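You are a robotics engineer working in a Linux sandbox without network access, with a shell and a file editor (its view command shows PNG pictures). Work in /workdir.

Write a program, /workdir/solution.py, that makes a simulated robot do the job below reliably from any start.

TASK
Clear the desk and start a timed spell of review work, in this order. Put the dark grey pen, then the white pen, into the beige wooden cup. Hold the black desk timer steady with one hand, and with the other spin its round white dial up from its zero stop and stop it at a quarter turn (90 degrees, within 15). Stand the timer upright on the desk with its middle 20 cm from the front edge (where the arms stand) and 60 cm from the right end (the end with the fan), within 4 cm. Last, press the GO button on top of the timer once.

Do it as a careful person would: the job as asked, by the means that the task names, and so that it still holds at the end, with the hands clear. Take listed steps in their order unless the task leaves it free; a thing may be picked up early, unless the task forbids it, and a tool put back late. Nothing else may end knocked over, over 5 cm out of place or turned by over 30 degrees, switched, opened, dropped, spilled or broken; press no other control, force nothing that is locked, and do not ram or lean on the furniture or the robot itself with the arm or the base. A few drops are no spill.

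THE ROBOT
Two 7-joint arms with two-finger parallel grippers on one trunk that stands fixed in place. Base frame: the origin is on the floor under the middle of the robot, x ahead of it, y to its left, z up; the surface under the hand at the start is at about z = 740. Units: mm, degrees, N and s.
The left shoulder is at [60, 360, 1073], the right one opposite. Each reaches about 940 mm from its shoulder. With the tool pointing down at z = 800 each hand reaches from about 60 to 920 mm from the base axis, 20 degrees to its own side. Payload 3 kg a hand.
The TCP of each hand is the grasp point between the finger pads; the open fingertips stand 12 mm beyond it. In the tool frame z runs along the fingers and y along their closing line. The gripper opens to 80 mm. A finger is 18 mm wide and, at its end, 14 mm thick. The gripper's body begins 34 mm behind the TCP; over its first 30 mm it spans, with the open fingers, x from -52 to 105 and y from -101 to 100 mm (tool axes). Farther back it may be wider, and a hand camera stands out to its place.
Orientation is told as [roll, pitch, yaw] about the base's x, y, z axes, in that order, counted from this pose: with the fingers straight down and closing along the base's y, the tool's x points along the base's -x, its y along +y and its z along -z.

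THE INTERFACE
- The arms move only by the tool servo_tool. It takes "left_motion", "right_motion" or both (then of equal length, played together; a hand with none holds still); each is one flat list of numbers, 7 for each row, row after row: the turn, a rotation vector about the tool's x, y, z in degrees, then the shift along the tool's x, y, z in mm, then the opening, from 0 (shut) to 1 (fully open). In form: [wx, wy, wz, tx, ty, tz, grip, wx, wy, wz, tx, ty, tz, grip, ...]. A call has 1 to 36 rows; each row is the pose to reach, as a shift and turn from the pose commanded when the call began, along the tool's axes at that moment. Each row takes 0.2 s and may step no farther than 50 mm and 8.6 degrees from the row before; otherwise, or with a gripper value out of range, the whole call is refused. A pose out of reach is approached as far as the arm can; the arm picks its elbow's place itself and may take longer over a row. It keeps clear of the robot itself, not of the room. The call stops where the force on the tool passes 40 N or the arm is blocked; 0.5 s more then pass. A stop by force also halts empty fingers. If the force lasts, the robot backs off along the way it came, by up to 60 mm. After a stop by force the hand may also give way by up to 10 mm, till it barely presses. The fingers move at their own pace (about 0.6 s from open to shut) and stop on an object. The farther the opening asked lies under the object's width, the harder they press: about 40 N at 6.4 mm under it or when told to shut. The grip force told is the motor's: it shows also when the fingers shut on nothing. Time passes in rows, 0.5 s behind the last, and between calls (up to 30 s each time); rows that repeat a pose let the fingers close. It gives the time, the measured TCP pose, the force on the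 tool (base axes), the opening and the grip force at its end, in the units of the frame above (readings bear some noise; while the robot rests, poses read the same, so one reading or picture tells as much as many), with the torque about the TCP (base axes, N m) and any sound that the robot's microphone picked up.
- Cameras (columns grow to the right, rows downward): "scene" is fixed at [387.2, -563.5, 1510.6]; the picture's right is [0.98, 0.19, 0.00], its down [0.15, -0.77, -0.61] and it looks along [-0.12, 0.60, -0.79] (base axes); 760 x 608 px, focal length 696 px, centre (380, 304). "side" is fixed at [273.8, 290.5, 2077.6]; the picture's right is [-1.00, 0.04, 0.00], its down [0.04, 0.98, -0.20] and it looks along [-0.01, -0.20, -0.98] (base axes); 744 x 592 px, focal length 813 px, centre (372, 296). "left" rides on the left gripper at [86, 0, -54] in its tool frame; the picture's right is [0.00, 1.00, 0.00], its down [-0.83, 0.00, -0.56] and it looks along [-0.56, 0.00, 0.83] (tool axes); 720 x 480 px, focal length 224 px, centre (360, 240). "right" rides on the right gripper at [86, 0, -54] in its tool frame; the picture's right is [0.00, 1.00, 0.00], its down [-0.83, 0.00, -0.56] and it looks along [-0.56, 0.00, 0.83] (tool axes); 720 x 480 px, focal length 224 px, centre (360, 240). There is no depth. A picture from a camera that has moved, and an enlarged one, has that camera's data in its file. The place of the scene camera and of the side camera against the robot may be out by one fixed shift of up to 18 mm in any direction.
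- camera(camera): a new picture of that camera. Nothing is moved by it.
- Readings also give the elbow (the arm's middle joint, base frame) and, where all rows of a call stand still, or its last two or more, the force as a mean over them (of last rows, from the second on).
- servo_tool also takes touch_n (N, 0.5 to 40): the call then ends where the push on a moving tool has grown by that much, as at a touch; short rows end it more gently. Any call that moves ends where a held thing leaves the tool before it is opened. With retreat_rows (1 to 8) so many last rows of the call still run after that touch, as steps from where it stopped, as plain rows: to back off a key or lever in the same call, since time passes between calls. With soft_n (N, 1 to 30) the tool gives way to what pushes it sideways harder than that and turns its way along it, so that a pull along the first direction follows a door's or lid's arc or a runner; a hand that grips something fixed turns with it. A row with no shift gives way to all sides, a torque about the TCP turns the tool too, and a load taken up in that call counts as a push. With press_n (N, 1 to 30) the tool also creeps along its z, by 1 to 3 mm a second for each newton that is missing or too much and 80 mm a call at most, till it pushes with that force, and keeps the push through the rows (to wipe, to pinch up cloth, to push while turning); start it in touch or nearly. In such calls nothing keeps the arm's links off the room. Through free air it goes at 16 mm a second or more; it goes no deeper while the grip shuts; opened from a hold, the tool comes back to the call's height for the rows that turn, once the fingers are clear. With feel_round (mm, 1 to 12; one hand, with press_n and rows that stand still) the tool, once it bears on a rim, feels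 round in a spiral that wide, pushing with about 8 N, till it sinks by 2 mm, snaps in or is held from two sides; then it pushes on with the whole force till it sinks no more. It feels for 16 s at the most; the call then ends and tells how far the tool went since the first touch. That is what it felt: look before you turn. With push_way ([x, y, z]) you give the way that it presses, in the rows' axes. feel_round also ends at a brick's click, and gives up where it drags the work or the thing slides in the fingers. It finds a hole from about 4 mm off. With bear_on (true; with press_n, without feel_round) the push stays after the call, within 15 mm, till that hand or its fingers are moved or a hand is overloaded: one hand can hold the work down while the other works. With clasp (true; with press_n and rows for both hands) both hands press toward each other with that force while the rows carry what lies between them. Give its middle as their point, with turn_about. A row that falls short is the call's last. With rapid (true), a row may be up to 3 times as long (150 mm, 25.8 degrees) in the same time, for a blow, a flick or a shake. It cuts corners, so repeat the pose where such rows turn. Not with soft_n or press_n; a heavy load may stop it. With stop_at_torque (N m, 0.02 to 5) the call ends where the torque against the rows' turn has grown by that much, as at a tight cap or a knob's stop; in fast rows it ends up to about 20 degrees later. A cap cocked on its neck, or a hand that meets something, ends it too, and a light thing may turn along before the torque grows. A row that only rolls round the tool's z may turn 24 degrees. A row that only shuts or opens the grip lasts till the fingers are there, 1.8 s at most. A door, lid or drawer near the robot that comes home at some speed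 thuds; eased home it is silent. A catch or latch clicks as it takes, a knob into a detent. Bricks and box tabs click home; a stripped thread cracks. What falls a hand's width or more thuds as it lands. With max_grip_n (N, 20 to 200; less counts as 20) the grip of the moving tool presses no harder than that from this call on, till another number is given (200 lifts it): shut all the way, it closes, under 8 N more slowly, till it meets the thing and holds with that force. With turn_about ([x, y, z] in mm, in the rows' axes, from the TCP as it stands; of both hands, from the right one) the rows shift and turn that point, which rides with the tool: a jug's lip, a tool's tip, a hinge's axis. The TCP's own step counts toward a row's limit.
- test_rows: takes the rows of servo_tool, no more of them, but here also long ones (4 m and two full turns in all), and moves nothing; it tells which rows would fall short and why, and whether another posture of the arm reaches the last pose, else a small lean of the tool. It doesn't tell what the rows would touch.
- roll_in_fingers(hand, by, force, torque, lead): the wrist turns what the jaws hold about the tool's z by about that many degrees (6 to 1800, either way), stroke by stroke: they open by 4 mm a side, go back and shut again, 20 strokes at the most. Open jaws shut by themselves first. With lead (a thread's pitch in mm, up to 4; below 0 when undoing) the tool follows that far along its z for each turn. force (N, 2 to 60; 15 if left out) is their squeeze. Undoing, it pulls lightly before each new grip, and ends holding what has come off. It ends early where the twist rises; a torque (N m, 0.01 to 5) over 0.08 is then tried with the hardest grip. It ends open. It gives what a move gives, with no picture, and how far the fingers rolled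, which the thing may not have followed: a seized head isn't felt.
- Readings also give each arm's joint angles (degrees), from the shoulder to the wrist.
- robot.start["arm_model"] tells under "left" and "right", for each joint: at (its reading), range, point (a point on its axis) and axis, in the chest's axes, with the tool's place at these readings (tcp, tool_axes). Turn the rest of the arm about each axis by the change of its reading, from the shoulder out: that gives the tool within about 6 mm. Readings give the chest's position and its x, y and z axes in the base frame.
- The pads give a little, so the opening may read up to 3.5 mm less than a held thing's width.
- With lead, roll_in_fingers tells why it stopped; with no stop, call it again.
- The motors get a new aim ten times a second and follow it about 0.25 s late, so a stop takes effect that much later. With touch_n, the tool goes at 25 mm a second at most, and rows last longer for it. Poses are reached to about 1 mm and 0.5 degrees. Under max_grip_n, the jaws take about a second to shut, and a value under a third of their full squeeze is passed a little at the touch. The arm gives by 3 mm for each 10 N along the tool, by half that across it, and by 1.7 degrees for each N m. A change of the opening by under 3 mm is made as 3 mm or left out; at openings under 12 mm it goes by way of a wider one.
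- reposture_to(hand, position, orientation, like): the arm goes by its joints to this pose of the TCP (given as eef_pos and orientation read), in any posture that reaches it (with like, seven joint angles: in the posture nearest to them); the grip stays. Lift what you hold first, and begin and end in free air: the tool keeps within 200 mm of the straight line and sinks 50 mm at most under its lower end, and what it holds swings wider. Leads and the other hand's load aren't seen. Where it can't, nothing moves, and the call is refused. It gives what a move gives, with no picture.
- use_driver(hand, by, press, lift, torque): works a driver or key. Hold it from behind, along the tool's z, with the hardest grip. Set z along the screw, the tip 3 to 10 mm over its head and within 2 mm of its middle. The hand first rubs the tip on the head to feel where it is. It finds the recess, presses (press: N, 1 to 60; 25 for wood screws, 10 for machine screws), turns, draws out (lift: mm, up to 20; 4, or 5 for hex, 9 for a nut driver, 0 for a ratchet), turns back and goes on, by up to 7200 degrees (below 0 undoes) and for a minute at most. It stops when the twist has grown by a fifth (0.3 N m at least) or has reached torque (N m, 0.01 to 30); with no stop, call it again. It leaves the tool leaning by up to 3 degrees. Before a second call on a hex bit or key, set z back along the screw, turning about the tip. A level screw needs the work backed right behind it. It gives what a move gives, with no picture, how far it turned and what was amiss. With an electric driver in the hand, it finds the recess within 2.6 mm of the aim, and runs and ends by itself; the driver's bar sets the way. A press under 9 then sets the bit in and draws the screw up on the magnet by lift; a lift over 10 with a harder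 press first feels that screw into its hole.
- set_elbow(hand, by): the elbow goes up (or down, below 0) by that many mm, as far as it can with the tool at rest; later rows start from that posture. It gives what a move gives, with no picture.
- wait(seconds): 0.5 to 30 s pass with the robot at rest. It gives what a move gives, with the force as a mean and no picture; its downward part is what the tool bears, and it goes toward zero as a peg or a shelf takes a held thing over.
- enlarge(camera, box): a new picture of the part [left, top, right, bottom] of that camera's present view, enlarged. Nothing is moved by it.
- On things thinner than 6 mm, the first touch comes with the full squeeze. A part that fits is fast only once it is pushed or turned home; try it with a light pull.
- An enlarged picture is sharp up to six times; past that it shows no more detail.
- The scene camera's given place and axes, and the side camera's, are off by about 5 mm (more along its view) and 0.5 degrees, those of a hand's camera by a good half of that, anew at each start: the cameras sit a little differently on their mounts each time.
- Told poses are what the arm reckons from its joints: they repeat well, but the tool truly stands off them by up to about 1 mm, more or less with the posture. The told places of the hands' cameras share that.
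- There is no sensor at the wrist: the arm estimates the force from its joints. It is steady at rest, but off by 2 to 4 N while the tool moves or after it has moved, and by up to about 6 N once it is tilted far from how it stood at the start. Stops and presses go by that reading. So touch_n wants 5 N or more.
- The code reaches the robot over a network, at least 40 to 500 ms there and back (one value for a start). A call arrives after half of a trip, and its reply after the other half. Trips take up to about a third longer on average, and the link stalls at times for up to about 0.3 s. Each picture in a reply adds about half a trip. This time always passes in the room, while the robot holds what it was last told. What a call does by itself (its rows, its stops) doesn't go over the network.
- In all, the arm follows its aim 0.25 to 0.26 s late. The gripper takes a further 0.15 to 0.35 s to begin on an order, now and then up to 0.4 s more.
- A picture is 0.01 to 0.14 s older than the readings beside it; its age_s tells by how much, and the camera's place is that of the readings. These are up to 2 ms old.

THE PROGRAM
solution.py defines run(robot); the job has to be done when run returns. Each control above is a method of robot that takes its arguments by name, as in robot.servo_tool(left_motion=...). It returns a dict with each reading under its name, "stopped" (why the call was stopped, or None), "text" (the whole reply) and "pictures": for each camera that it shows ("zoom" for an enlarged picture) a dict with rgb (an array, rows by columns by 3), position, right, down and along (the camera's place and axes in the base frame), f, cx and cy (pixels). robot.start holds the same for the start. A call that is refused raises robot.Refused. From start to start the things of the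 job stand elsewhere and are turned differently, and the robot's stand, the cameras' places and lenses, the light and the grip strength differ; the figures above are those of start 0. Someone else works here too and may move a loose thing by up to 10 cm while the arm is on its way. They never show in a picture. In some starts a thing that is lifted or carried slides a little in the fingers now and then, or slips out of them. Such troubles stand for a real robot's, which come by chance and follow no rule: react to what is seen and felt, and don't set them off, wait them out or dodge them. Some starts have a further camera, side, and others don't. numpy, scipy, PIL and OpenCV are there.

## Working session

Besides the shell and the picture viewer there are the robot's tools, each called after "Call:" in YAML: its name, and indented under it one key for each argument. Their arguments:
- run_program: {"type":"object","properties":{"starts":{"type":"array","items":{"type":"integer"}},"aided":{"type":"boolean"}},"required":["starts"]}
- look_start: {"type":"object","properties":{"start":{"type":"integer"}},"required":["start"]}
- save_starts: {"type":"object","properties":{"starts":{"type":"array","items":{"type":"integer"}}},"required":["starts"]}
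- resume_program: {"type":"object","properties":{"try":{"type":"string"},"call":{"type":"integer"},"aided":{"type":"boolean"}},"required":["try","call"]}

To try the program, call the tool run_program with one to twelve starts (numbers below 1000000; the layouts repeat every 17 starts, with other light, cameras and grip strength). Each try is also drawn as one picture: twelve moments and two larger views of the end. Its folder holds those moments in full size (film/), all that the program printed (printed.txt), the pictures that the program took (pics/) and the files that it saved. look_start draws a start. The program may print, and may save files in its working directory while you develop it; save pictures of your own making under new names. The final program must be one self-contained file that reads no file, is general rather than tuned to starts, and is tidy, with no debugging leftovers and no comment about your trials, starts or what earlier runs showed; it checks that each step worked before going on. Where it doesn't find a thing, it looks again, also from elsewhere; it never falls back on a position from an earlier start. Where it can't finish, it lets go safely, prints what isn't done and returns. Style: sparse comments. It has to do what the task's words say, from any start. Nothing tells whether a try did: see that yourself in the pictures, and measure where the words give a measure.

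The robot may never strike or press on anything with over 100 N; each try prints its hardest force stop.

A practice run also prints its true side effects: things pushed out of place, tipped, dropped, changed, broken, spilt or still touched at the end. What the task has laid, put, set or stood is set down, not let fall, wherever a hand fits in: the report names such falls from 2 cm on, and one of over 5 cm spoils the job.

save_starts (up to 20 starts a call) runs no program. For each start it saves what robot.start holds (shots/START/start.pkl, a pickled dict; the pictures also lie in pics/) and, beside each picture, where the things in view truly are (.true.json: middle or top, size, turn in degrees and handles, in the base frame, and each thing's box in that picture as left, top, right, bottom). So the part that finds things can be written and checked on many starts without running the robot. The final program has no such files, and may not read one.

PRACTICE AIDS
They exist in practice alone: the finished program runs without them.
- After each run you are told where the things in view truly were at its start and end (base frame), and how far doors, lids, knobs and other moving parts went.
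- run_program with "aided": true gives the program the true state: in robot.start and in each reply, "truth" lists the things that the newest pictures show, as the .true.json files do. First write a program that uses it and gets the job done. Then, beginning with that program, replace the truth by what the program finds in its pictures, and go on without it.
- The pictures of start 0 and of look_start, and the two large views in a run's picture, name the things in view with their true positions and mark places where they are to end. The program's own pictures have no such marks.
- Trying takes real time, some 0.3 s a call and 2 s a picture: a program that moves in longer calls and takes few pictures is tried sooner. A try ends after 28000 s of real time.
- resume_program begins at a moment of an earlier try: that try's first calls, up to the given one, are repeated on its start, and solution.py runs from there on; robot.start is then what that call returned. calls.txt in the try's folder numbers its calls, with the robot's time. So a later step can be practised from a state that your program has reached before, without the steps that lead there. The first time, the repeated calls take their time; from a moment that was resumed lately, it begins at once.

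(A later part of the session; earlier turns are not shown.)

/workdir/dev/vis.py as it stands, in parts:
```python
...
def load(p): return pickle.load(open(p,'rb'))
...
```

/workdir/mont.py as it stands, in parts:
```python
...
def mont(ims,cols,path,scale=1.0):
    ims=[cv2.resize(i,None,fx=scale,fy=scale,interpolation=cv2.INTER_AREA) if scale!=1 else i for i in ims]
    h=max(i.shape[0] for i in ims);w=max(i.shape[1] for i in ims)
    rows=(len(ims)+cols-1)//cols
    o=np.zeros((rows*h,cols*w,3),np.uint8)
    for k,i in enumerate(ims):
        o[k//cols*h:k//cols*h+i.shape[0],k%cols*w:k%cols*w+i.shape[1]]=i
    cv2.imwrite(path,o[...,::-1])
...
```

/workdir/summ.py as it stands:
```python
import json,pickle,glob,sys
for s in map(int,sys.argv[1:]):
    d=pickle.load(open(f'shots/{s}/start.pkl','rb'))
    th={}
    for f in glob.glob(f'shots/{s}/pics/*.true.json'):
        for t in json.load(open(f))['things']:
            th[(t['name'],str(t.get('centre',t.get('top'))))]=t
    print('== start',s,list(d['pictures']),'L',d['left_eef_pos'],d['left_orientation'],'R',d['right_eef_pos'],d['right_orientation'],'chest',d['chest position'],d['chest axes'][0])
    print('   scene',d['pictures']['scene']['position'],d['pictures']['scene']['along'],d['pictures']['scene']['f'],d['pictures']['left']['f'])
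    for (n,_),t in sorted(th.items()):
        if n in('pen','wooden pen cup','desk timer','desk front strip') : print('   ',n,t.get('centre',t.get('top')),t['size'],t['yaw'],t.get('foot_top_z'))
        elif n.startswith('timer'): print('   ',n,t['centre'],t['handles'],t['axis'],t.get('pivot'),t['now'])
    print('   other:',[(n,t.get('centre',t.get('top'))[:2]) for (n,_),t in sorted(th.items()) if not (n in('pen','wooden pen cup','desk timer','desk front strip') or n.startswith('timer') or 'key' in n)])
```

Call:
run_program:
  starts: [1,2,3]
  aided: true

```text
start 1: the program ran to its end; ended at 208 s after 117 calls; force stops 0; side effects: none; picture: runs/007_start1/film.png
truly, at the start (base frame, mm): pen middle [472.0, 347.0, 744.0], turned -150.0 degrees; wooden pen cup middle [502.0, -301.0, 782.0], turned 169.0 degrees; pen middle [502.0, -64.0, 745.0], turned 162.0 degrees; desk timer middle [584.0, 52.0, 782.0], turned -64.0 degrees; timer dial middle [547.0, 65.0, 784.0], turned to 0.0 degrees (shut 0.0, open 300.0); desk front strip top [470.0, 300.0, 740.0], turned -90.0 degrees; timer start button middle [597.0, 25.0, 823.0], slid to -0.0 (shut 0.0, open 2.0); rubber stamp middle [720.0, -330.0, 779.0], turned -85.0 degrees; right arrow key middle [774.0, 310.0, 746.0], slid to -0.0 (shut 0.0, open 1.0); right shift key middle [793.0, 311.0, 747.0], slid to -0.0 (shut 0.0, open 1.0); up arrow key middle [791.0, 333.0, 747.0], slid to -0.0 (shut 0.0, open 1.0); enter key middle [812.0, 318.0, 748.0], slid to -0.0 (shut 0.0, open 1.0); left mouse button middle [855.0, 210.0, 771.0], slid to -0.0 (shut 0.0, open 1.0); note sheet middle [752.0, 419.0, 749.0], its own corners [[735.0, 311.0, 743.0], [853.0, 376.0, 752.0], [769.0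, 526.0, 752.0], [652.0, 461.0, 741.0]], 100% lying open; computer mouse middle [825.0, 206.0, 758.0], turned -77.0 degrees; quote key middle [809.0, 344.0, 748.0], slid to -0.0 (shut 0.0, open 1.0)
truly, at the end (base frame, mm): pen middle [496.0, -311.0, 807.0], turned 81.0 degrees; wooden pen cup middle [502.0, -301.0, 782.0], turned 169.0 degrees; pen middle [499.0, -291.0, 800.0], turned 162.0 degrees; desk timer middle [539.0, -2.0, 782.0], turned 20.0 degrees; timer dial middle [522.0, -38.0, 784.0], turned to 89.8 degrees (shut 0.0, open 300.0); desk front strip top [470.0, 300.0, 740.0], turned -90.0 degrees; timer start button middle [567.0, 8.0, 823.0], slid to -0.0 (shut 0.0, open 2.0)
truly, parts that move: timer dial turns from 0 (shut) to 300 (open) degrees: 0 at the start, 0 to 89.8 on the way, 89.8 at the end; timer start button slides from 0 (shut) to 2 (open) mm: -0 at the start, -0 to 1.4 on the way, -0 at the end; right arrow key slides from 0 (shut) to 1 (open) mm: -0 at the start, -0 to -0 on the way, -0 at the end; right shift key slides from 0 (shut) to 1 (open) mm: -0 at the start, -0 to -0 on the way, -0 at the end; up arrow key slides from 0 (shut) to 1 (open) mm: -0 at the start, -0 to -0 on the way, -0 at the end; enter key slides from 0 (shut) to 1 (open) mm: -0 at the start, -0 to -0 on the way, -0 at the end; left mouse button slides from 0 (shut) to 1 (open) mm: -0 at the start, -0 to -0 on the way, -0 at the end; quote key slides from 0 (shut) to 1 (open) mm: -0 at the start, -0 to -0 on the way, -0 at the end
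n_cup again: the fingers missed the pen
trouble left 16.9 gap 0.0 34.1 F [-0.2, 0.7, -0.6] q [ -1.  32.  -4. 124.  18.  52.  11.] timer [0. 0. 0.] [-0.  0.  0.] 0.0
gripped left 38.7 gap 7.0 43.7 F [-0.7, -0.3, -1.1] q [  1.  25.  -1. 139.  22.  44.  11.] off [-0.  0. -0.] tilt 0 0
lifted left 40.9 gap 7.0 43.9 F [-0.7, 1.5, -1.2] q [  2.   9.  -3. 142.  18.  57.  16.] off [ 0.7 -0.7 -0.6] tilt 0 0
over left 47.7 gap 7.0 44.0 F [-1.2, 1.1, -2.9] q [ 25.  45.  39.  86.  33.  26. -81.] off [-0.3 -0.5 -0.5] tilt 82 82
entry left 49.7 gap 7.0 43.8 F [-1.4, 1.7, -1.2] q [ 24.  49.  40.  87.  34.  22. -85.] off [-1.2 -1.1 -0.1] tilt 82 82
inside left 55.0 gap 7.0 43.9 F [-0.9, 1.6, -2.9] q [ 22.  60.  42.  87.  34.  16. -93.] off [-1.3 -0.2 -1. ] tilt 82 82
in cup [[4.017019565099384, 22.012481524765946, 8.543285244550397], [-10.017019565099384, -44.012481524765946, 125.45671475544961]] [746.0, 867.0]
gripped right 91.2 gap 8.5 43.8 F [0.4, 0.1, -0.7] q [ 31.  31.   7. 130. -89.  28. -42.] off [0.3 1.  0.2] tilt 0 0
lifted right 93.4 gap 8.5 43.9 F [0.1, -0.7, -1.5] q [ 28.  15.  11. 138. -71.  29. -60.] off [ 0.6  0.3 -0.2] tilt 1 0
over right 98.9 gap 8.5 44.0 F [-1.4, 0.4, -1.8] q [  -0.   20.    6.  105.    3.  106. -174.] off [0.3 0.6 0.6] tilt 82 82
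entry right 100.9 gap 8.5 43.4 F [-1.4, 0.4, 0.4] q [  -0.   25.    6.  106.    3.  101. -174.] off [ 0.2  0.3 -0.3] tilt 82 82
inside right 106.1 gap 8.5 43.5 F [-1.0, -1.0, -0.1] q [   1.   37.    5.  102.    2.   93. -174.] off [-0.  -0.   0.6] tilt 82 82
in cup [[5.07405055822546, 7.376581945252255, -0.4063521932357901], [-11.07405055822546, 12.623418054747745, 120.40635219323579]] [744.0, 856.0]
timer gripped left 136.5 gap 44.8 43.4 F [1.3, -0.6, -0.4] q [  9.  52.  33.  87. -37.  71.  -9.] timer [ 0.   0.  -0.5] [-0.  0.  0.] 0.0
station left 142.2 gap 44.8 43.4 F [-0.2, 0.6, -2.6] q [ -9.  29.  34. 110.  -2.  60.  44.] timer [ 0.2  0.  -0.5] [-2.1 -0.4 -1.1] 0.0
dial 0.0 (array([ 0.2,  0. , -0.3]), array([-1.7,  0.6, -1.1]))
knob right 157.4 gap 21.1 17.6 F [-0.3, -0.1, -1.3] q [  42.   46.  -23.  108.  104.  101. -145.] timer [ 0.2  0.  -0.3] [-1.7  0.6 -1.1] 0.0
turned right 163.2 gap 21.1 17.5 F [-2.0, 1.0, -0.8] q [ 38.  45. -19. 108. 101.  99. -55.] timer [ 0.2  0.  -0.3] [-1.7  0.6 -1.1] 89.7
dial 89.8 (array([ 0.2,  0. , -0.3]), array([-1.7,  0.6, -1.1]))
heard click 1
pressed left 201.9 gap 0.0 33.8 F [-0.4, 0.3, 1.4] q [ 11.  34.  25. 112. -22.  39.  70.] timer [0. 0. 0.] [-0.3 -0.9  0. ] 89.8

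start 2: the program ran to its end; ended at 221 s after 125 calls; force stops 1, the hardest at 40 N; side effects: none; picture: runs/007_start2/film.png
truly, at the start (base frame, mm): pen middle [417.0, 186.0, 744.0], turned -4.0 degrees; wooden pen cup middle [379.0, -327.0, 782.0], turned 125.0 degrees; pen middle [339.0, -224.0, 745.0], turned 27.0 degrees; desk timer middle [379.0, 95.0, 782.0], turned 104.0 degrees; timer dial middle [413.0, 75.0, 784.0], turned to 0.0 degrees (shut 0.0, open 300.0); desk front strip top [370.0, 250.0, 740.0], turned -90.0 degrees; timer start button middle [372.0, 124.0, 823.0], slid to -0.0 (shut 0.0, open 2.0); note sheet middle [652.0, 369.0, 749.0], its own corners [[635.0, 261.0, 743.0], [753.0, 326.0, 752.0], [669.0, 477.0, 752.0], [552.0, 411.0, 741.0]], 100% lying open; right arrow key middle [674.0, 260.0, 746.0], slid to -0.0 (shut 0.0, open 1.0); rubber stamp middle [620.0, -380.0, 779.0], turned -85.0 degrees; booklet middle [643.0, 382.0, 747.0], its own corners [[639.0, 256.0, 743.0], [646.0, 260.0, 745.0], [534.0, 438.0, 740.0], [528.0, 434.0, 740.0]], 52% lying open; up arrow key middle [691.0, 283.0, 747.0], slid to -0.0 (shut 0.0, open 1.0); right shift key middle [693.0, 261.0, 747.0], slid to -0.0 (shut 0.0, open 1.0); quote key middle [709.0, 294.0, 748.0], slid to -0.0 (shut 0.0, open 1.0); enter key middle [712.0, 268.0, 748.0], slid to -0.0 (shut 0.0, open 1.0); right bracket key middle [729.0, 281.0, 749.0], slid to -0.0 (shut 0.0, open 1.0)
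truly, at the end (base frame, mm): pen middle [373.0, -335.0, 804.0], turned -139.0 degrees; wooden pen cup middle [379.0, -327.0, 782.0], turned 125.0 degrees; pen middle [362.0, -332.0, 806.0], turned -128.0 degrees; desk timer middle [439.0, -50.0, 782.0], turned 90.0 degrees; timer dial middle [467.0, -78.0, 784.0], turned to 89.8 degrees (shut 0.0, open 300.0); desk front strip top [370.0, 250.0, 740.0], turned -90.0 degrees; timer start button middle [439.0, -20.0, 823.0], slid to -0.0 (shut 0.0, open 2.0)
truly, parts that move: timer dial turns from 0 (shut) to 300 (open) degrees: 0 at the start, 0 to 89.8 on the way, 89.8 at the end; timer start button slides from 0 (shut) to 2 (open) mm: -0 at the start, -0 to 1.5 on the way, -0 at the end; right arrow key slides from 0 (shut) to 1 (open) mm: -0 at the start, -0 to -0 on the way, -0 at the end; up arrow key slides from 0 (shut) to 1 (open) mm: -0 at the start, -0 to -0 on the way, -0 at the end; right shift key slides from 0 (shut) to 1 (open) mm: -0 at the start, -0 to -0 on the way, -0 at the end; quote key slides from 0 (shut) to 1 (open) mm: -0 at the start, -0 to -0 on the way, -0 at the end; enter key slides from 0 (shut) to 1 (open) mm: -0 at the start, -0 to -0 on the way, -0 at the end; right bracket key slides from 0 (shut) to 1 (open) mm: -0 at the start, -0 to -0 on the way, -0 at the end
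 29.5 gap 7.1 36.0 F [-0.5, 4.7, 0.3] q [  24.   65.   47.   78.   13.   49. -100.] off [-3.5  1.1  5.6] tilt 88 82
in cup [[20.017533794122198, 14.878367482786675, 6.1412072026074185], [-34.0175337941222, -28.878367482786675, 121.85879279739258]] [744.0, 865.0]
gripped left 62.3 gap 8.6 36.0 F [0.8, 1.9, 0.1] q [22. 57. 38. 98. -3. 40. 76.] off [ 0.4 -0.9  0.2] tilt 1 0
lifted left 64.3 gap 8.6 35.5 F [0.2, 3.5, -0.8] q [ 18.  46.  42. 102.   1.  47.  78.] off [-1.2 -0.   1.3] tilt 3 0
over left 71.1 gap 8.6 35.6 F [0.0, 4.2, -0.2] q [  9.  78.  80.  81. -28.  56. -71.] off [-2.  -0.3  2.9] tilt 86 82
entry left 73.0 gap 8.6 35.9 F [-0.7, 4.9, 0.1] q [  9.  81.  78.  82. -30.  53. -73.] off [-2.2  0.8  2.7] tilt 86 82
inside left 78.0 gap 8.6 35.8 F [-0.2, 4.7, -0.1] q [ 10.  86.  71.  80. -28.  49. -81.] off [-2.3  0.3  2.6] tilt 86 82
in cup [[-9.191803683314848, 4.994035538061977, 6.33299635523786], [-24.80819631668515, -14.994035538061977, 125.66700364476213]] [745.0, 867.0]
timer gripped left 110.6 gap 44.9 35.7 F [-0.9, 1.9, -0.9] q [-48. -78. 103. 158. 117.  79.  75.] timer [0.  0.  0.6] [0.2 1.  0. ] 0.0
station left 116.1 gap 44.7 35.7 F [1.0, 1.7, -3.8] q [-76. -79.  89. 119.  81. 105.   4.] timer [-0.  -0.   0.5] [  8.2   0.  -26. ] 0.0
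dial 0.0 (array([-0. , -0. ,  0.5]), array([  8.2,   0. , -26. ]))
set_timer again: the right arm did not get through: stopped in row 4 (right hand): the force on the tool passed its limit at 40 N (the readings are from after the stop); the commanded pose is now the measured one
trouble left 127.2 gap 44.7 36.1 F [-0.4, 2.1, -2.9] q [-76. -79.  89. 119.  81. 105.   4.] timer [-0.  -0.   0.5] [  8.2   0.  -26. ] 0.0
timer gripped left 153.6 gap 44.9 35.9 F [1.1, 1.4, 0.3] q [-85. -64. 109. 117.  75.  83.   3.] timer [0. 0. 0.] [0. 0. 0.] 0.0
station left 155.9 gap 44.9 35.9 F [0.2, 0.3, -2.4] q [-78. -58.  98. 120.  68.  88.   8.] timer [-0.1  0.1  0.2] [-0.2  0.3 -1.6] 0.0
dial 0.0 (array([-0.1,  0.1,  0.2]), array([-0.2,  0.3, -1.6]))
knob right 170.6 gap 21.0 20.3 F [-0.8, -1.1, 0.9] q [  36.   34.  -16.  129.   95.   97. -156.] timer [-0.1  0.1  0.2] [-0.2  0.3 -1.6] 0.0
turned right 176.2 gap 21.0 20.0 F [-0.9, -1.6, 1.3] q [ 34.  34. -14. 129.  95.  97. -66.] timer [-0.1  0.1  0.2] [-0.2  0.3 -1.6] 89.8
dial 89.8 (array([-0.1,  0.1,  0.2]), array([-0.2,  0.3, -1.6]))
heard click 1
pressed right 215.3 gap 0.0 28.1 F [-1.9, -1.8, 2.5] q [ 17.  20.  23. 135. -16.  28.  -6.] timer [0. 0. 0.] [-0.  0.  0.] 89.8

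start 3: the program ran to its end; ended at 180 s after 101 calls; force stops 0; side effects: none; picture: runs/007_start3/film.png
truly, at the start (base frame, mm): pen middle [364.0, 432.0, 744.0], turned 96.0 degrees; wooden pen cup middle [517.0, -235.0, 782.0], turned -148.0 degrees; pen middle [333.0, -154.0, 745.0], turned -123.0 degrees; desk timer middle [476.0, 54.0, 782.0], turned 67.0 degrees; timer dial middle [491.0, 17.0, 784.0], turned to 0.0 degrees (shut 0.0, open 300.0); timer start button middle [488.0, 82.0, 823.0], slid to -0.0 (shut 0.0, open 2.0); right arrow key middle [724.0, 260.0, 746.0], slid to -0.0 (shut 0.0, open 1.0); rubber stamp middle [670.0, -380.0, 779.0], turned -85.0 degrees; right shift key middle [743.0, 261.0, 747.0], slid to -0.0 (shut 0.0, open 1.0); up arrow key middle [741.0, 283.0, 747.0], slid to -0.0 (shut 0.0, open 1.0); enter key middle [762.0, 268.0, 748.0], slid to -0.0 (shut 0.0, open 1.0); note sheet middle [702.0, 369.0, 749.0], its own corners [[685.0, 261.0, 743.0], [803.0, 326.0, 752.0], [719.0, 477.0, 752.0], [602.0, 411.0, 741.0]], 100% lying open; quote key middle [759.0, 294.0, 748.0], slid to -0.0 (shut 0.0, open 1.0); hash key middle [781.0, 263.0, 749.0], slid to -0.0 (shut 0.0, open 1.0); booklet middle [693.0, 382.0, 747.0], its own corners [[689.0, 256.0, 743.0], [696.0, 260.0, 745.0], [584.0, 438.0, 740.0], [578.0, 434.0, 740.0]], 52% lying open; right bracket key middle [779.0, 281.0, 749.0], slid to -0.0 (shut 0.0, open 1.0)
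truly, at the end (base frame, mm): pen middle [518.0, -245.0, 804.0], turned -107.0 degrees; wooden pen cup middle [517.0, -235.0, 782.0], turned -148.0 degrees; pen middle [536.0, -236.0, 807.0], turned 42.0 degrees; desk timer middle [490.0, -49.0, 782.0], turned 0.0 degrees; timer dial middle [461.0, -77.0, 784.0], turned to 90.1 degrees (shut 0.0, open 300.0); desk front strip top [420.0, 250.0, 740.0], turned -90.0 degrees; timer start button middle [520.0, -49.0, 823.0], slid to -0.0 (shut 0.0, open 2.0)
truly, parts that move: timer dial turns from 0 (shut) to 300 (open) degrees: 0 at the start, 0 to 90.1 on the way, 90.1 at the end; timer start button slides from 0 (shut) to 2 (open) mm: -0 at the start, -0 to 1.4 on the way, -0 at the end; right arrow key slides from 0 (shut) to 1 (open) mm: -0 at the start, -0 to -0 on the way, -0 at the end; right shift key slides from 0 (shut) to 1 (open) mm: -0 at the start, -0 to -0 on the way, -0 at the end; up arrow key slides from 0 (shut) to 1 (open) mm: -0 at the start, -0 to -0 on the way, -0 at the end; enter key slides from 0 (shut) to 1 (open) mm: -0 at the start, -0 to -0 on the way, -0 at the end; quote key slides from 0 (shut) to 1 (open) mm: -0 at the start, -0 to -0 on the way, -0 at the end; hash key slides from 0 (shut) to 1 (open) mm: -0 at the start, -0 to -0 on the way, -0 at the end
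gripped left 16.5 gap 7.3 39.9 F [1.7, 1.3, 1.2] q [-10.  19. -16. 153.  63.  38.  10.] off [0. 0. 0.] tilt 0 0
lifted left 18.5 gap 7.3 40.1 F [2.7, -0.3, -2.0] q [ -9.  -4. -21. 160.  39.  44.  32.] off [ 0.6 -0.2 -0.6] tilt 0 0
over left 26.6 gap 7.3 39.8 F [0.7, -1.2, 0.1] q [  23.   40.   29.   85.   42.   52. -101.] off [ 1.2  0.6 -0.7] tilt 82 82
entry left 28.4 gap 7.3 40.1 F [2.5, 0.3, 0.0] q [  23.   44.   29.   86.   42.   49. -105.] off [ 1.4  0.4 -0.7] tilt 82 82
inside left 33.4 gap 7.3 39.3 F [0.8, -0.2, 0.9] q [  23.   53.   28.   84.   43.   45. -112.] off [ 1.1  0.1 -0.8] tilt 82 82
in cup [[5.964028482370825, 10.086403429703775, -0.19631484992285664], [-17.964028482370825, -24.086403429703775, 128.19631484992286]] [743.0, 865.0]
gripped right 66.4 gap 8.4 40.5 F [1.1, -2.8, -3.9] q [ 36.  26.   4. 138. -14.  46.  -4.] off [ 0. -0. -0.] tilt 0 0
lifted right 68.5 gap 8.4 40.2 F [0.2, -1.3, -3.5] q [ 35.  10.   6. 140. -10.  59.  -8.] off [ 0.2 -0.2  0.2] tilt 0 0
over right 74.7 gap 8.4 39.9 F [-0.8, -4.5, -0.9] q [  11.   24.   -0.   99.   10.  108. -170.] off [0.1 0.3 0.6] tilt 82 82
entry right 76.5 gap 8.4 40.2 F [0.2, -4.3, -0.2] q [  11.   29.    0.   99.    9.  103. -171.] off [ 0.4 -0.6  0.1] tilt 82 82
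inside right 81.5 gap 8.4 40.1 F [1.0, -3.5, -1.1] q [  12.   40.   -1.   96.    9.   95. -173.] off [-0.2 -0.2 -0.3] tilt 82 82
in cup [[-8.719924385731524, 0.2394821709631795, 7.563426048100652], [18.719924385731524, -0.2394821709631795, 126.43657395189935]] [746.0, 867.0]
timer gripped left 110.0 gap 44.8 39.7 F [-0.1, -1.2, 1.7] q [-12.  30.  38. 136.   6.  21.  84.] timer [0. 0. 0.] [0. 0. 0.] 0.0
station left 114.9 gap 44.8 39.6 F [1.3, 2.0, -0.8] q [-16.  26.  51. 122. -10.  58.  42.] timer [ 0.2  0.  -0.4] [ 0.1  0.8 -0.4] 0.0
dial 0.0 (array([ 0.2,  0. , -0.4]), array([-0.9,  0.8, -0.4]))
knob right 129.4 gap 21.0 22.1 F [3.2, -3.9, 2.2] q [ 121.  -99. -108.  146.   49.    3. -154.] timer [ 0.2  0.  -0.4] [-0.9  0.8  0.6] 0.1
turned right 135.1 gap 21.0 22.2 F [1.4, -3.3, 3.9] q [ 130.  -77. -110.  141.   82.   22.  -85.] timer [ 0.2 -0.6 -0.4] [ 0.5  0.8 -0.4] 90.1
dial 90.1 (array([ 0.2,  0. , -0.4]), array([-0.9,  0.8,  0.6]))
heard click 1
pressed right 173.7 gap 0.0 31.4 F [0.2, -3.4, 1.2] q [ -1.  28.  34. 125. -28.  34.  53.] timer [0. 0. 0.] [0. 0. 0.] 90.1
```

```bash
cd /workdir; ls runs/007_start1; cut -c1-220 runs/007_start1/printed.txt | head -5; head -30 runs/007_start1/calls.txt | cut -c1-200; echo; cut -c1-220 runs/007_start2/printed.txt | head -8; python3 summ.py 1 | head -8 | cut -c1-200
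```

```text
calls.txt
film
film.png
p01_survey.pkl
p02_survey.pkl
p03_penhover.pkl
p04_trouble.pkl
p05_survey.pkl
p06_survey.pkl
p07_penhover.pkl
p08_gripped.pkl
p09_lifted.pkl
p10_over.pkl
p11_entry.pkl
p12_inside.pkl
p13_cuptop.pkl
p14_survey.pkl
p15_survey.pkl
p16_penhover.pkl
p17_gripped.pkl
p18_lifted.pkl
p19_over.pkl
p20_entry.pkl
p21_inside.pkl
p22_cuptop.pkl
p23_survey.pkl
p24_survey.pkl
p25_timerhover.pkl
p26_timer_gripped.pkl
p27_station.pkl
p28_dial.pkl
p29_dial.pkl
p30_knob.pkl
p31_turned.pkl
p32_dial.pkl
p33_dial.pkl
p34_survey.pkl
p35_survey.pkl
p36_timerhover.pkl
p37_pressed.pkl
pics
printed.txt
solution.py
put_in_cup again: the fingers missed the pen
trouble left 16.9 gap 0.0 34.1 F [-0.2, 0.7, -0.6] q [ -1.  32.  -4. 124.  18.  52.  11.] timer [0. 0. 0.] [-0.  0.  0.] 0.0
gripped left 38.7 gap 7.0 43.7 F [-0.7, -0.3, -1.1] q [  1.  25.  -1. 139.  22.  44.  11.] off [-0.  0. -0.] tilt 0 0
lifted left 40.9 gap 7.0 43.9 F [-0.7, 1.5, -1.2] q [  2.   9.  -3. 142.  18.  57.  16.] off [ 0.7 -0.7 -0.6] tilt 0 0
over left 47.7 gap 7.0 44.0 F [-1.2, 1.1, -2.9] q [ 25.  45.  39.  86.  33.  26. -81.] off [-0.3 -0.5 -0.5] tilt 82 82
1 2.5 s servo_tool
2 5.1 s servo_tool
3 5.2 s camera
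4 5.4 s camera
5 7.8 s servo_tool
6 11.0 s servo_tool
7 11.1 s camera
8 12.6 s servo_tool
9 14.9 s servo_tool
10 15.7 s servo_tool
11 16.9 s servo_tool
12 17.0 s camera
13 18.3 s servo_tool
14 20.5 s servo_tool
15 21.3 s servo_tool
16 22.1 s servo_tool
17 24.8 s servo_tool
18 27.0 s servo_tool
19 27.1 s camera
20 27.3 s camera
21 29.7 s servo_tool
22 32.7 s servo_tool
23 32.9 s camera
24 34.4 s servo_tool
25 36.7 s servo_tool
26 37.5 s servo_tool
27 38.7 s servo_tool
28 38.8 s camera
29 40.9 s servo_tool
30 41.0 s camera

gripped left 15.1 gap 7.1 36.1 F [-0.2, 1.6, -0.6] q [ 12.  32.   8. 126.   5.  52.  12.] off [0. 0. 0.] tilt 0 0
lifted left 17.2 gap 7.1 35.1 F [0.2, 1.9, -2.1] q [ 11.  18.  10. 128.   6.  63.  13.] off [ 0.7  0.2 -0.3] tilt 0 0
over left 22.5 gap 7.1 36.1 F [0.4, 5.2, -1.2] q [ 23.  53.  51.  78.  16.  56. -91.] off [-3.3  0.5  5.3] tilt 88 82
entry left 24.4 gap 7.1 36.1 F [-2.0, 4.9, -0.1] q [ 23.  57.  50.  79.  15.  52. -95.] off [-3.7  0.4  5.1] tilt 89 82
inside left 29.5 gap 7.1 36.0 F [-0.5, 4.7, 0.3] q [  24.   65.   47.   78.   13.   49. -100.] off [-3.5  1.1  5.6] tilt 88 82
in cup [[20.017533794122198, 14.878367482786675, 6.1412072026074185], [-34.0175337941222, -28.878367482786675, 121.85879279739258]] [744.0, 865.0]
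gripped left 62.3 gap 8.6 36.0 F [0.8, 1.9, 0.1] q [22. 57. 38. 98. -3. 40. 76.] off [ 0.4 -0.9  0.2] tilt 1 0
lifted left 64.3 gap 8.6 35.5 F [0.2, 3.5, -0.8] q [ 18.  46.  42. 102.   1.  47.  78.] off [-1.2 -0.   1.3] tilt 3 0
== start 1 ['scene', 'right', 'left', 'side'] L [629.2, 264.3, 1098.8] [0.0, 0.0, 0.0] R [631.3, -249.5, 1077.6] [0.0, 0.0, 0.0] chest [0.0, 0.0, 1073.1] [1.0, -0.0002, 0.0]
   scene [ 381.6 -574.4 1517.5] [ 0.0754  0.5895 -0.8043] 835.2 223.6
    desk front strip [470.0, 300.0, 740.0] [1200.0, 240.0] -90.0 None
    desk timer [584.0, 52.0, 782.0] [125.0, 45.0, 83.0] -64.0 [740.0, 823.0]
    pen [472.0, 347.0, 744.0] [135.0, 8.0, 9.0] -150.0 [740.0, 749.0]
    pen [502.0, -64.0, 745.0] [122.0, 10.0, 10.0] 162.0 [740.0, 750.0]
    timer dial [547.0, 65.0, 784.0] [[537.0, 60.0, 784.0]] [0.9, 0.44, 0.0] [551.0, 67.0, 784.0] 0.0
    timer start button [597.0, 25.0, 823.0] [[597.0, 25.0, 825.0]] [0.0, 0.0, -1.0] None -0.0
```

View /workdir/runs/007_start2/film.png

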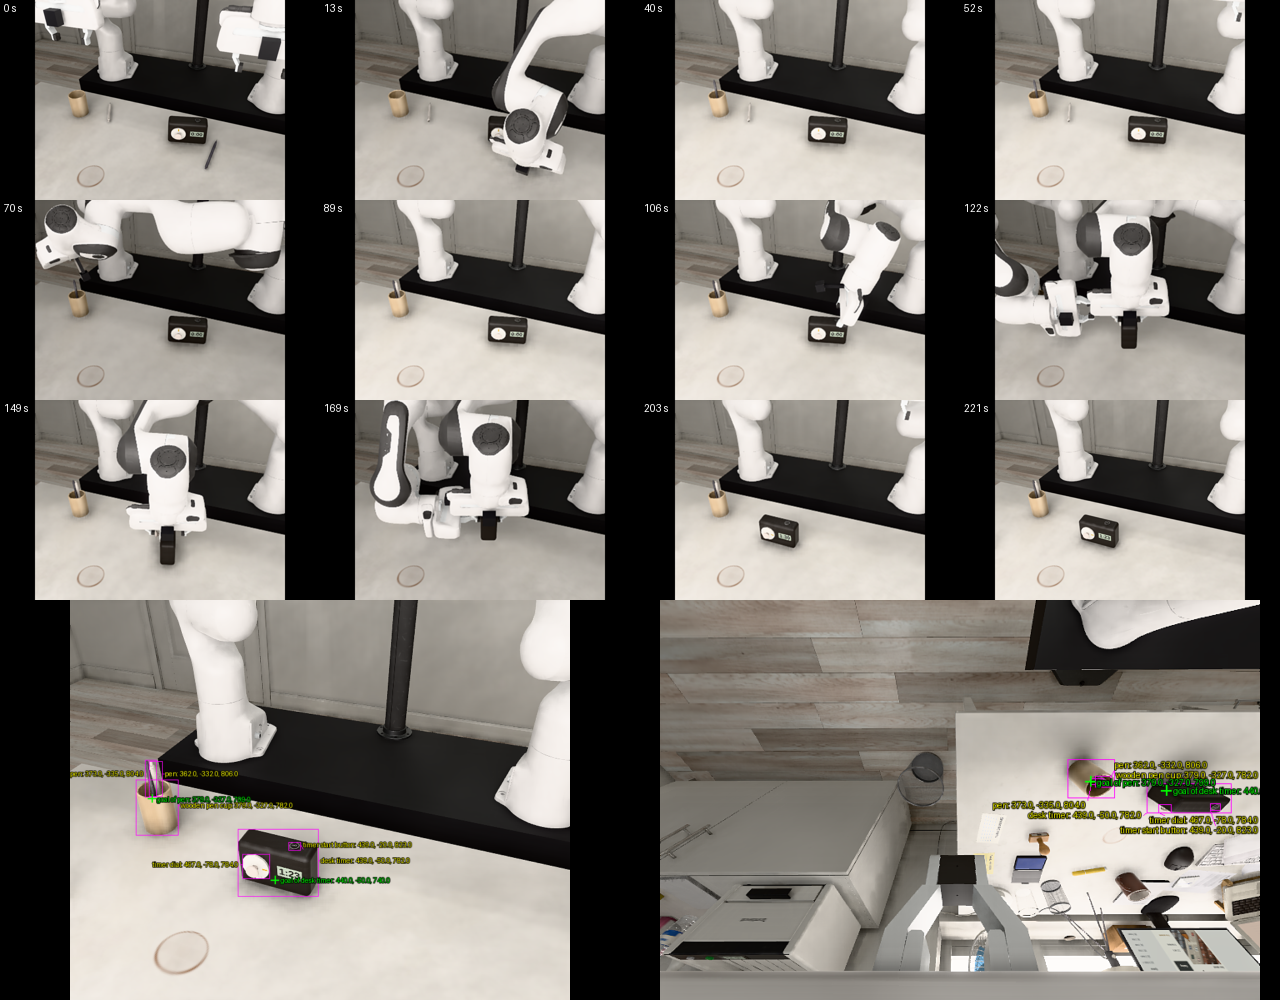

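```bash
cd /workdir; ls runs/007_start2 | tr '\n' ' '; python3 - <<'E'
import sys; sys.path.insert(0,'dev')
from vis import *; from mont import mont
import glob
np.set_printoptions(precision=1,suppress=True)
fs=sorted(glob.glob('runs/007_start2/p2[1-9]*.pkl'))
ims=[]
for f in fs:
    d=load(f); print(f, d['side'], d['tool'][:3,3], d['tool'][:3,2], d['truth']['desk timer']['centre'], d['truth']['desk timer'].get('foot_top_z'))
    ims.append(d['rgb'])
mont(ims[:6],3,'v/a.png',0.65)
for f in sorted(glob.glob('runs/007_start1/p0[1-7]*.pkl')):
    d=load(f); print(f, d['side'], d['tool'][:3,3], d['truth'].get('pen135',{}).get('centre'),d['truth'].get('pen135',{}).get('yaw'))
E
```

```text
calls.txt film film.png p01_survey.pkl p02_survey.pkl p03_penhover.pkl p04_gripped.pkl p05_lifted.pkl p06_over.pkl p07_entry.pkl p08_inside.pkl p09_cuptop.pkl p10_survey.pkl p11_survey.pkl p12_penhover.pkl p13_gripped.pkl p14_lifted.pkl p15_over.pkl p16_entry.pkl p17_inside.pkl p18_cuptop.pkl p19_survey.pkl p20_survey.pkl p21_timerhover.pkl p22_timer_gripped.pkl p23_station.pkl p24_dial.pkl p25_dial.pkl p26_trouble.pkl p27_survey.pkl p28_survey.pkl p29_timerhover.pkl p30_timer_gripped.pkl p31_station.pkl p32_dial.pkl p33_dial.pkl p34_knob.pkl p35_turned.pkl p36_dial.pkl p37_dial.pkl p38_survey.pkl p39_survey.pkl p40_timerhover.pkl p41_pressed.pkl pics printed.txt solution.py runs/007_start2/p21_timerhover.pkl left [370.2 129.1 894. ] [ 0.1 -0.3 -0.9] [379.0, 95.0, 782.0] [740.0, 823.0]
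runs/007_start2/p22_timer_gripped.pkl left [370.  129.3 803.7] [ 0.1 -0.3 -0.9] [378.0, 95.0, 782.0] [740.0, 823.0]
runs/007_start2/p23_station.pkl left [473.2  62.1 893.3] [-0.3 -0.1 -0.9] [448.0, 53.0, 846.0] [804.0, 888.0]
runs/007_start2/p24_dial.pkl right [454.1 -68.9 873.9] [-0.3  0.9  0. ] [448.0, 53.0, 846.0] [804.0, 888.0]
runs/007_start2/p25_dial.pkl right [453.1 -68.2 874.4] [-0.3  0.9 -0. ] [448.0, 53.0, 846.0] [804.0, 888.0]
runs/007_start2/p26_trouble.pkl left [473.4  62.  893.1] [-0.3 -0.1 -0.9] [448.0, 53.0, 846.0] [804.0, 888.0]
runs/007_start2/p27_survey.pkl left [ 320.6  299.8 1150.1] [ 0. -0. -1.] [451.0, 53.0, 782.0] [740.0, 823.0]
runs/007_start2/p28_survey.pkl right [ 320.2 -380.2 1149.9] [-0.  0. -1.] [451.0, 53.0, 782.0] [740.0, 823.0]
runs/007_start2/p29_timerhover.pkl left [484.6  65.1 892.3] [-0.3 -0.1 -0.9] [451.0, 53.0, 782.0] [740.0, 823.0]
runs/007_start1/p01_survey.pkl left [ 320.1  299.4 1150.4] [472.0, 347.0, 744.0] -150.0
runs/007_start1/p02_survey.pkl right [ 319.8 -379.8 1150.1] [472.0, 347.0, 744.0] -150.0
runs/007_start1/p03_penhover.pkl left [506.6 368.7 825.1] [472.0, 347.0, 744.0] -150.0
runs/007_start1/p04_trouble.pkl left [508.8 367.9 755.2] [400.0, 309.0, 744.0] -150.0
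runs/007_start1/p05_survey.pkl left [ 320.5  299.  1149.7] [400.0, 309.0, 744.0] -150.0
runs/007_start1/p06_survey.pkl right [ 320.1 -380.2 1150. ] [400.0, 309.0, 744.0] -150.0
runs/007_start1/p07_penhover.pkl left [435.4 330.9 825.7] [400.0, 309.0, 744.0] -150.0
```

View /workdir/v/a.png

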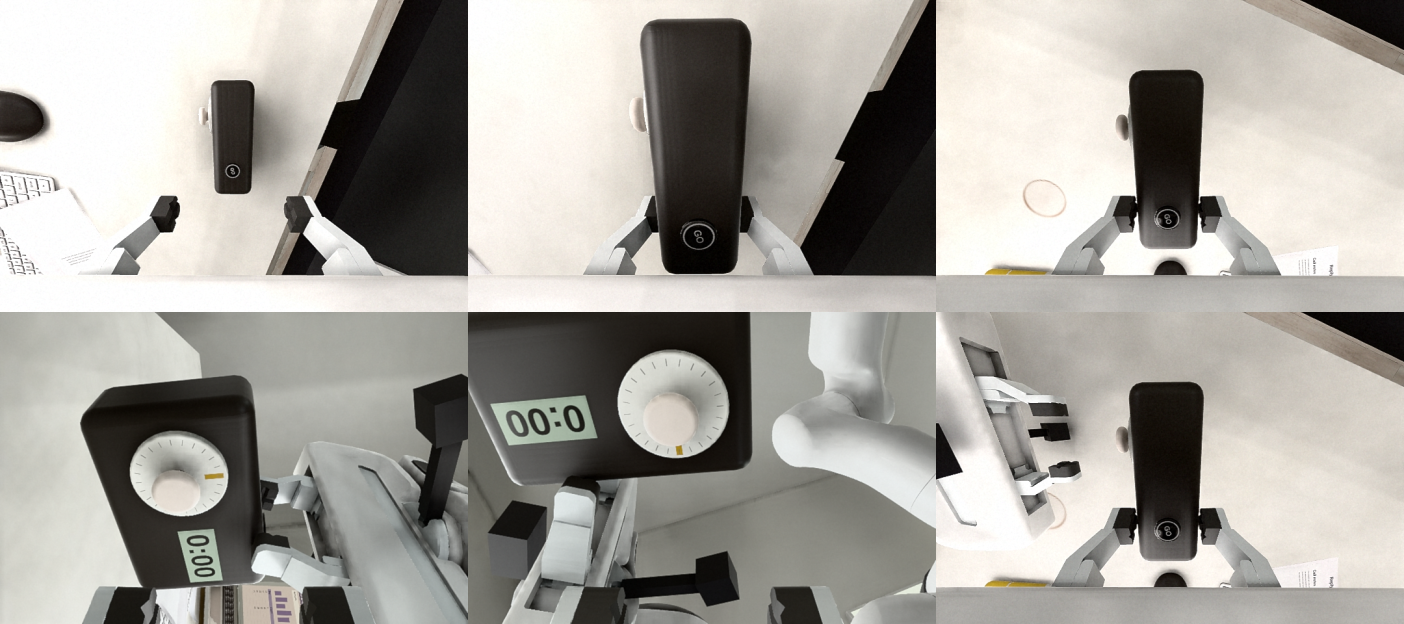

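```bash
cd /workdir; python3 - <<'E'
import sys; sys.path.insert(0,'dev')
from vis import *; from mont import mont
import glob
ims=[]
for s,off in ((2,0),(3,0)):
  for n in ('p04','p05','p06','p07','p08','p13','p14','p15','p16','p17'):
    d=load(glob.glob(f'runs/007_start{s}/{n}_*.pkl')[0])
    ims.append(d['rgb'][:430,270:450])
mont(ims,10,'v/a.png',1)
E
```

```text
(no output)
```

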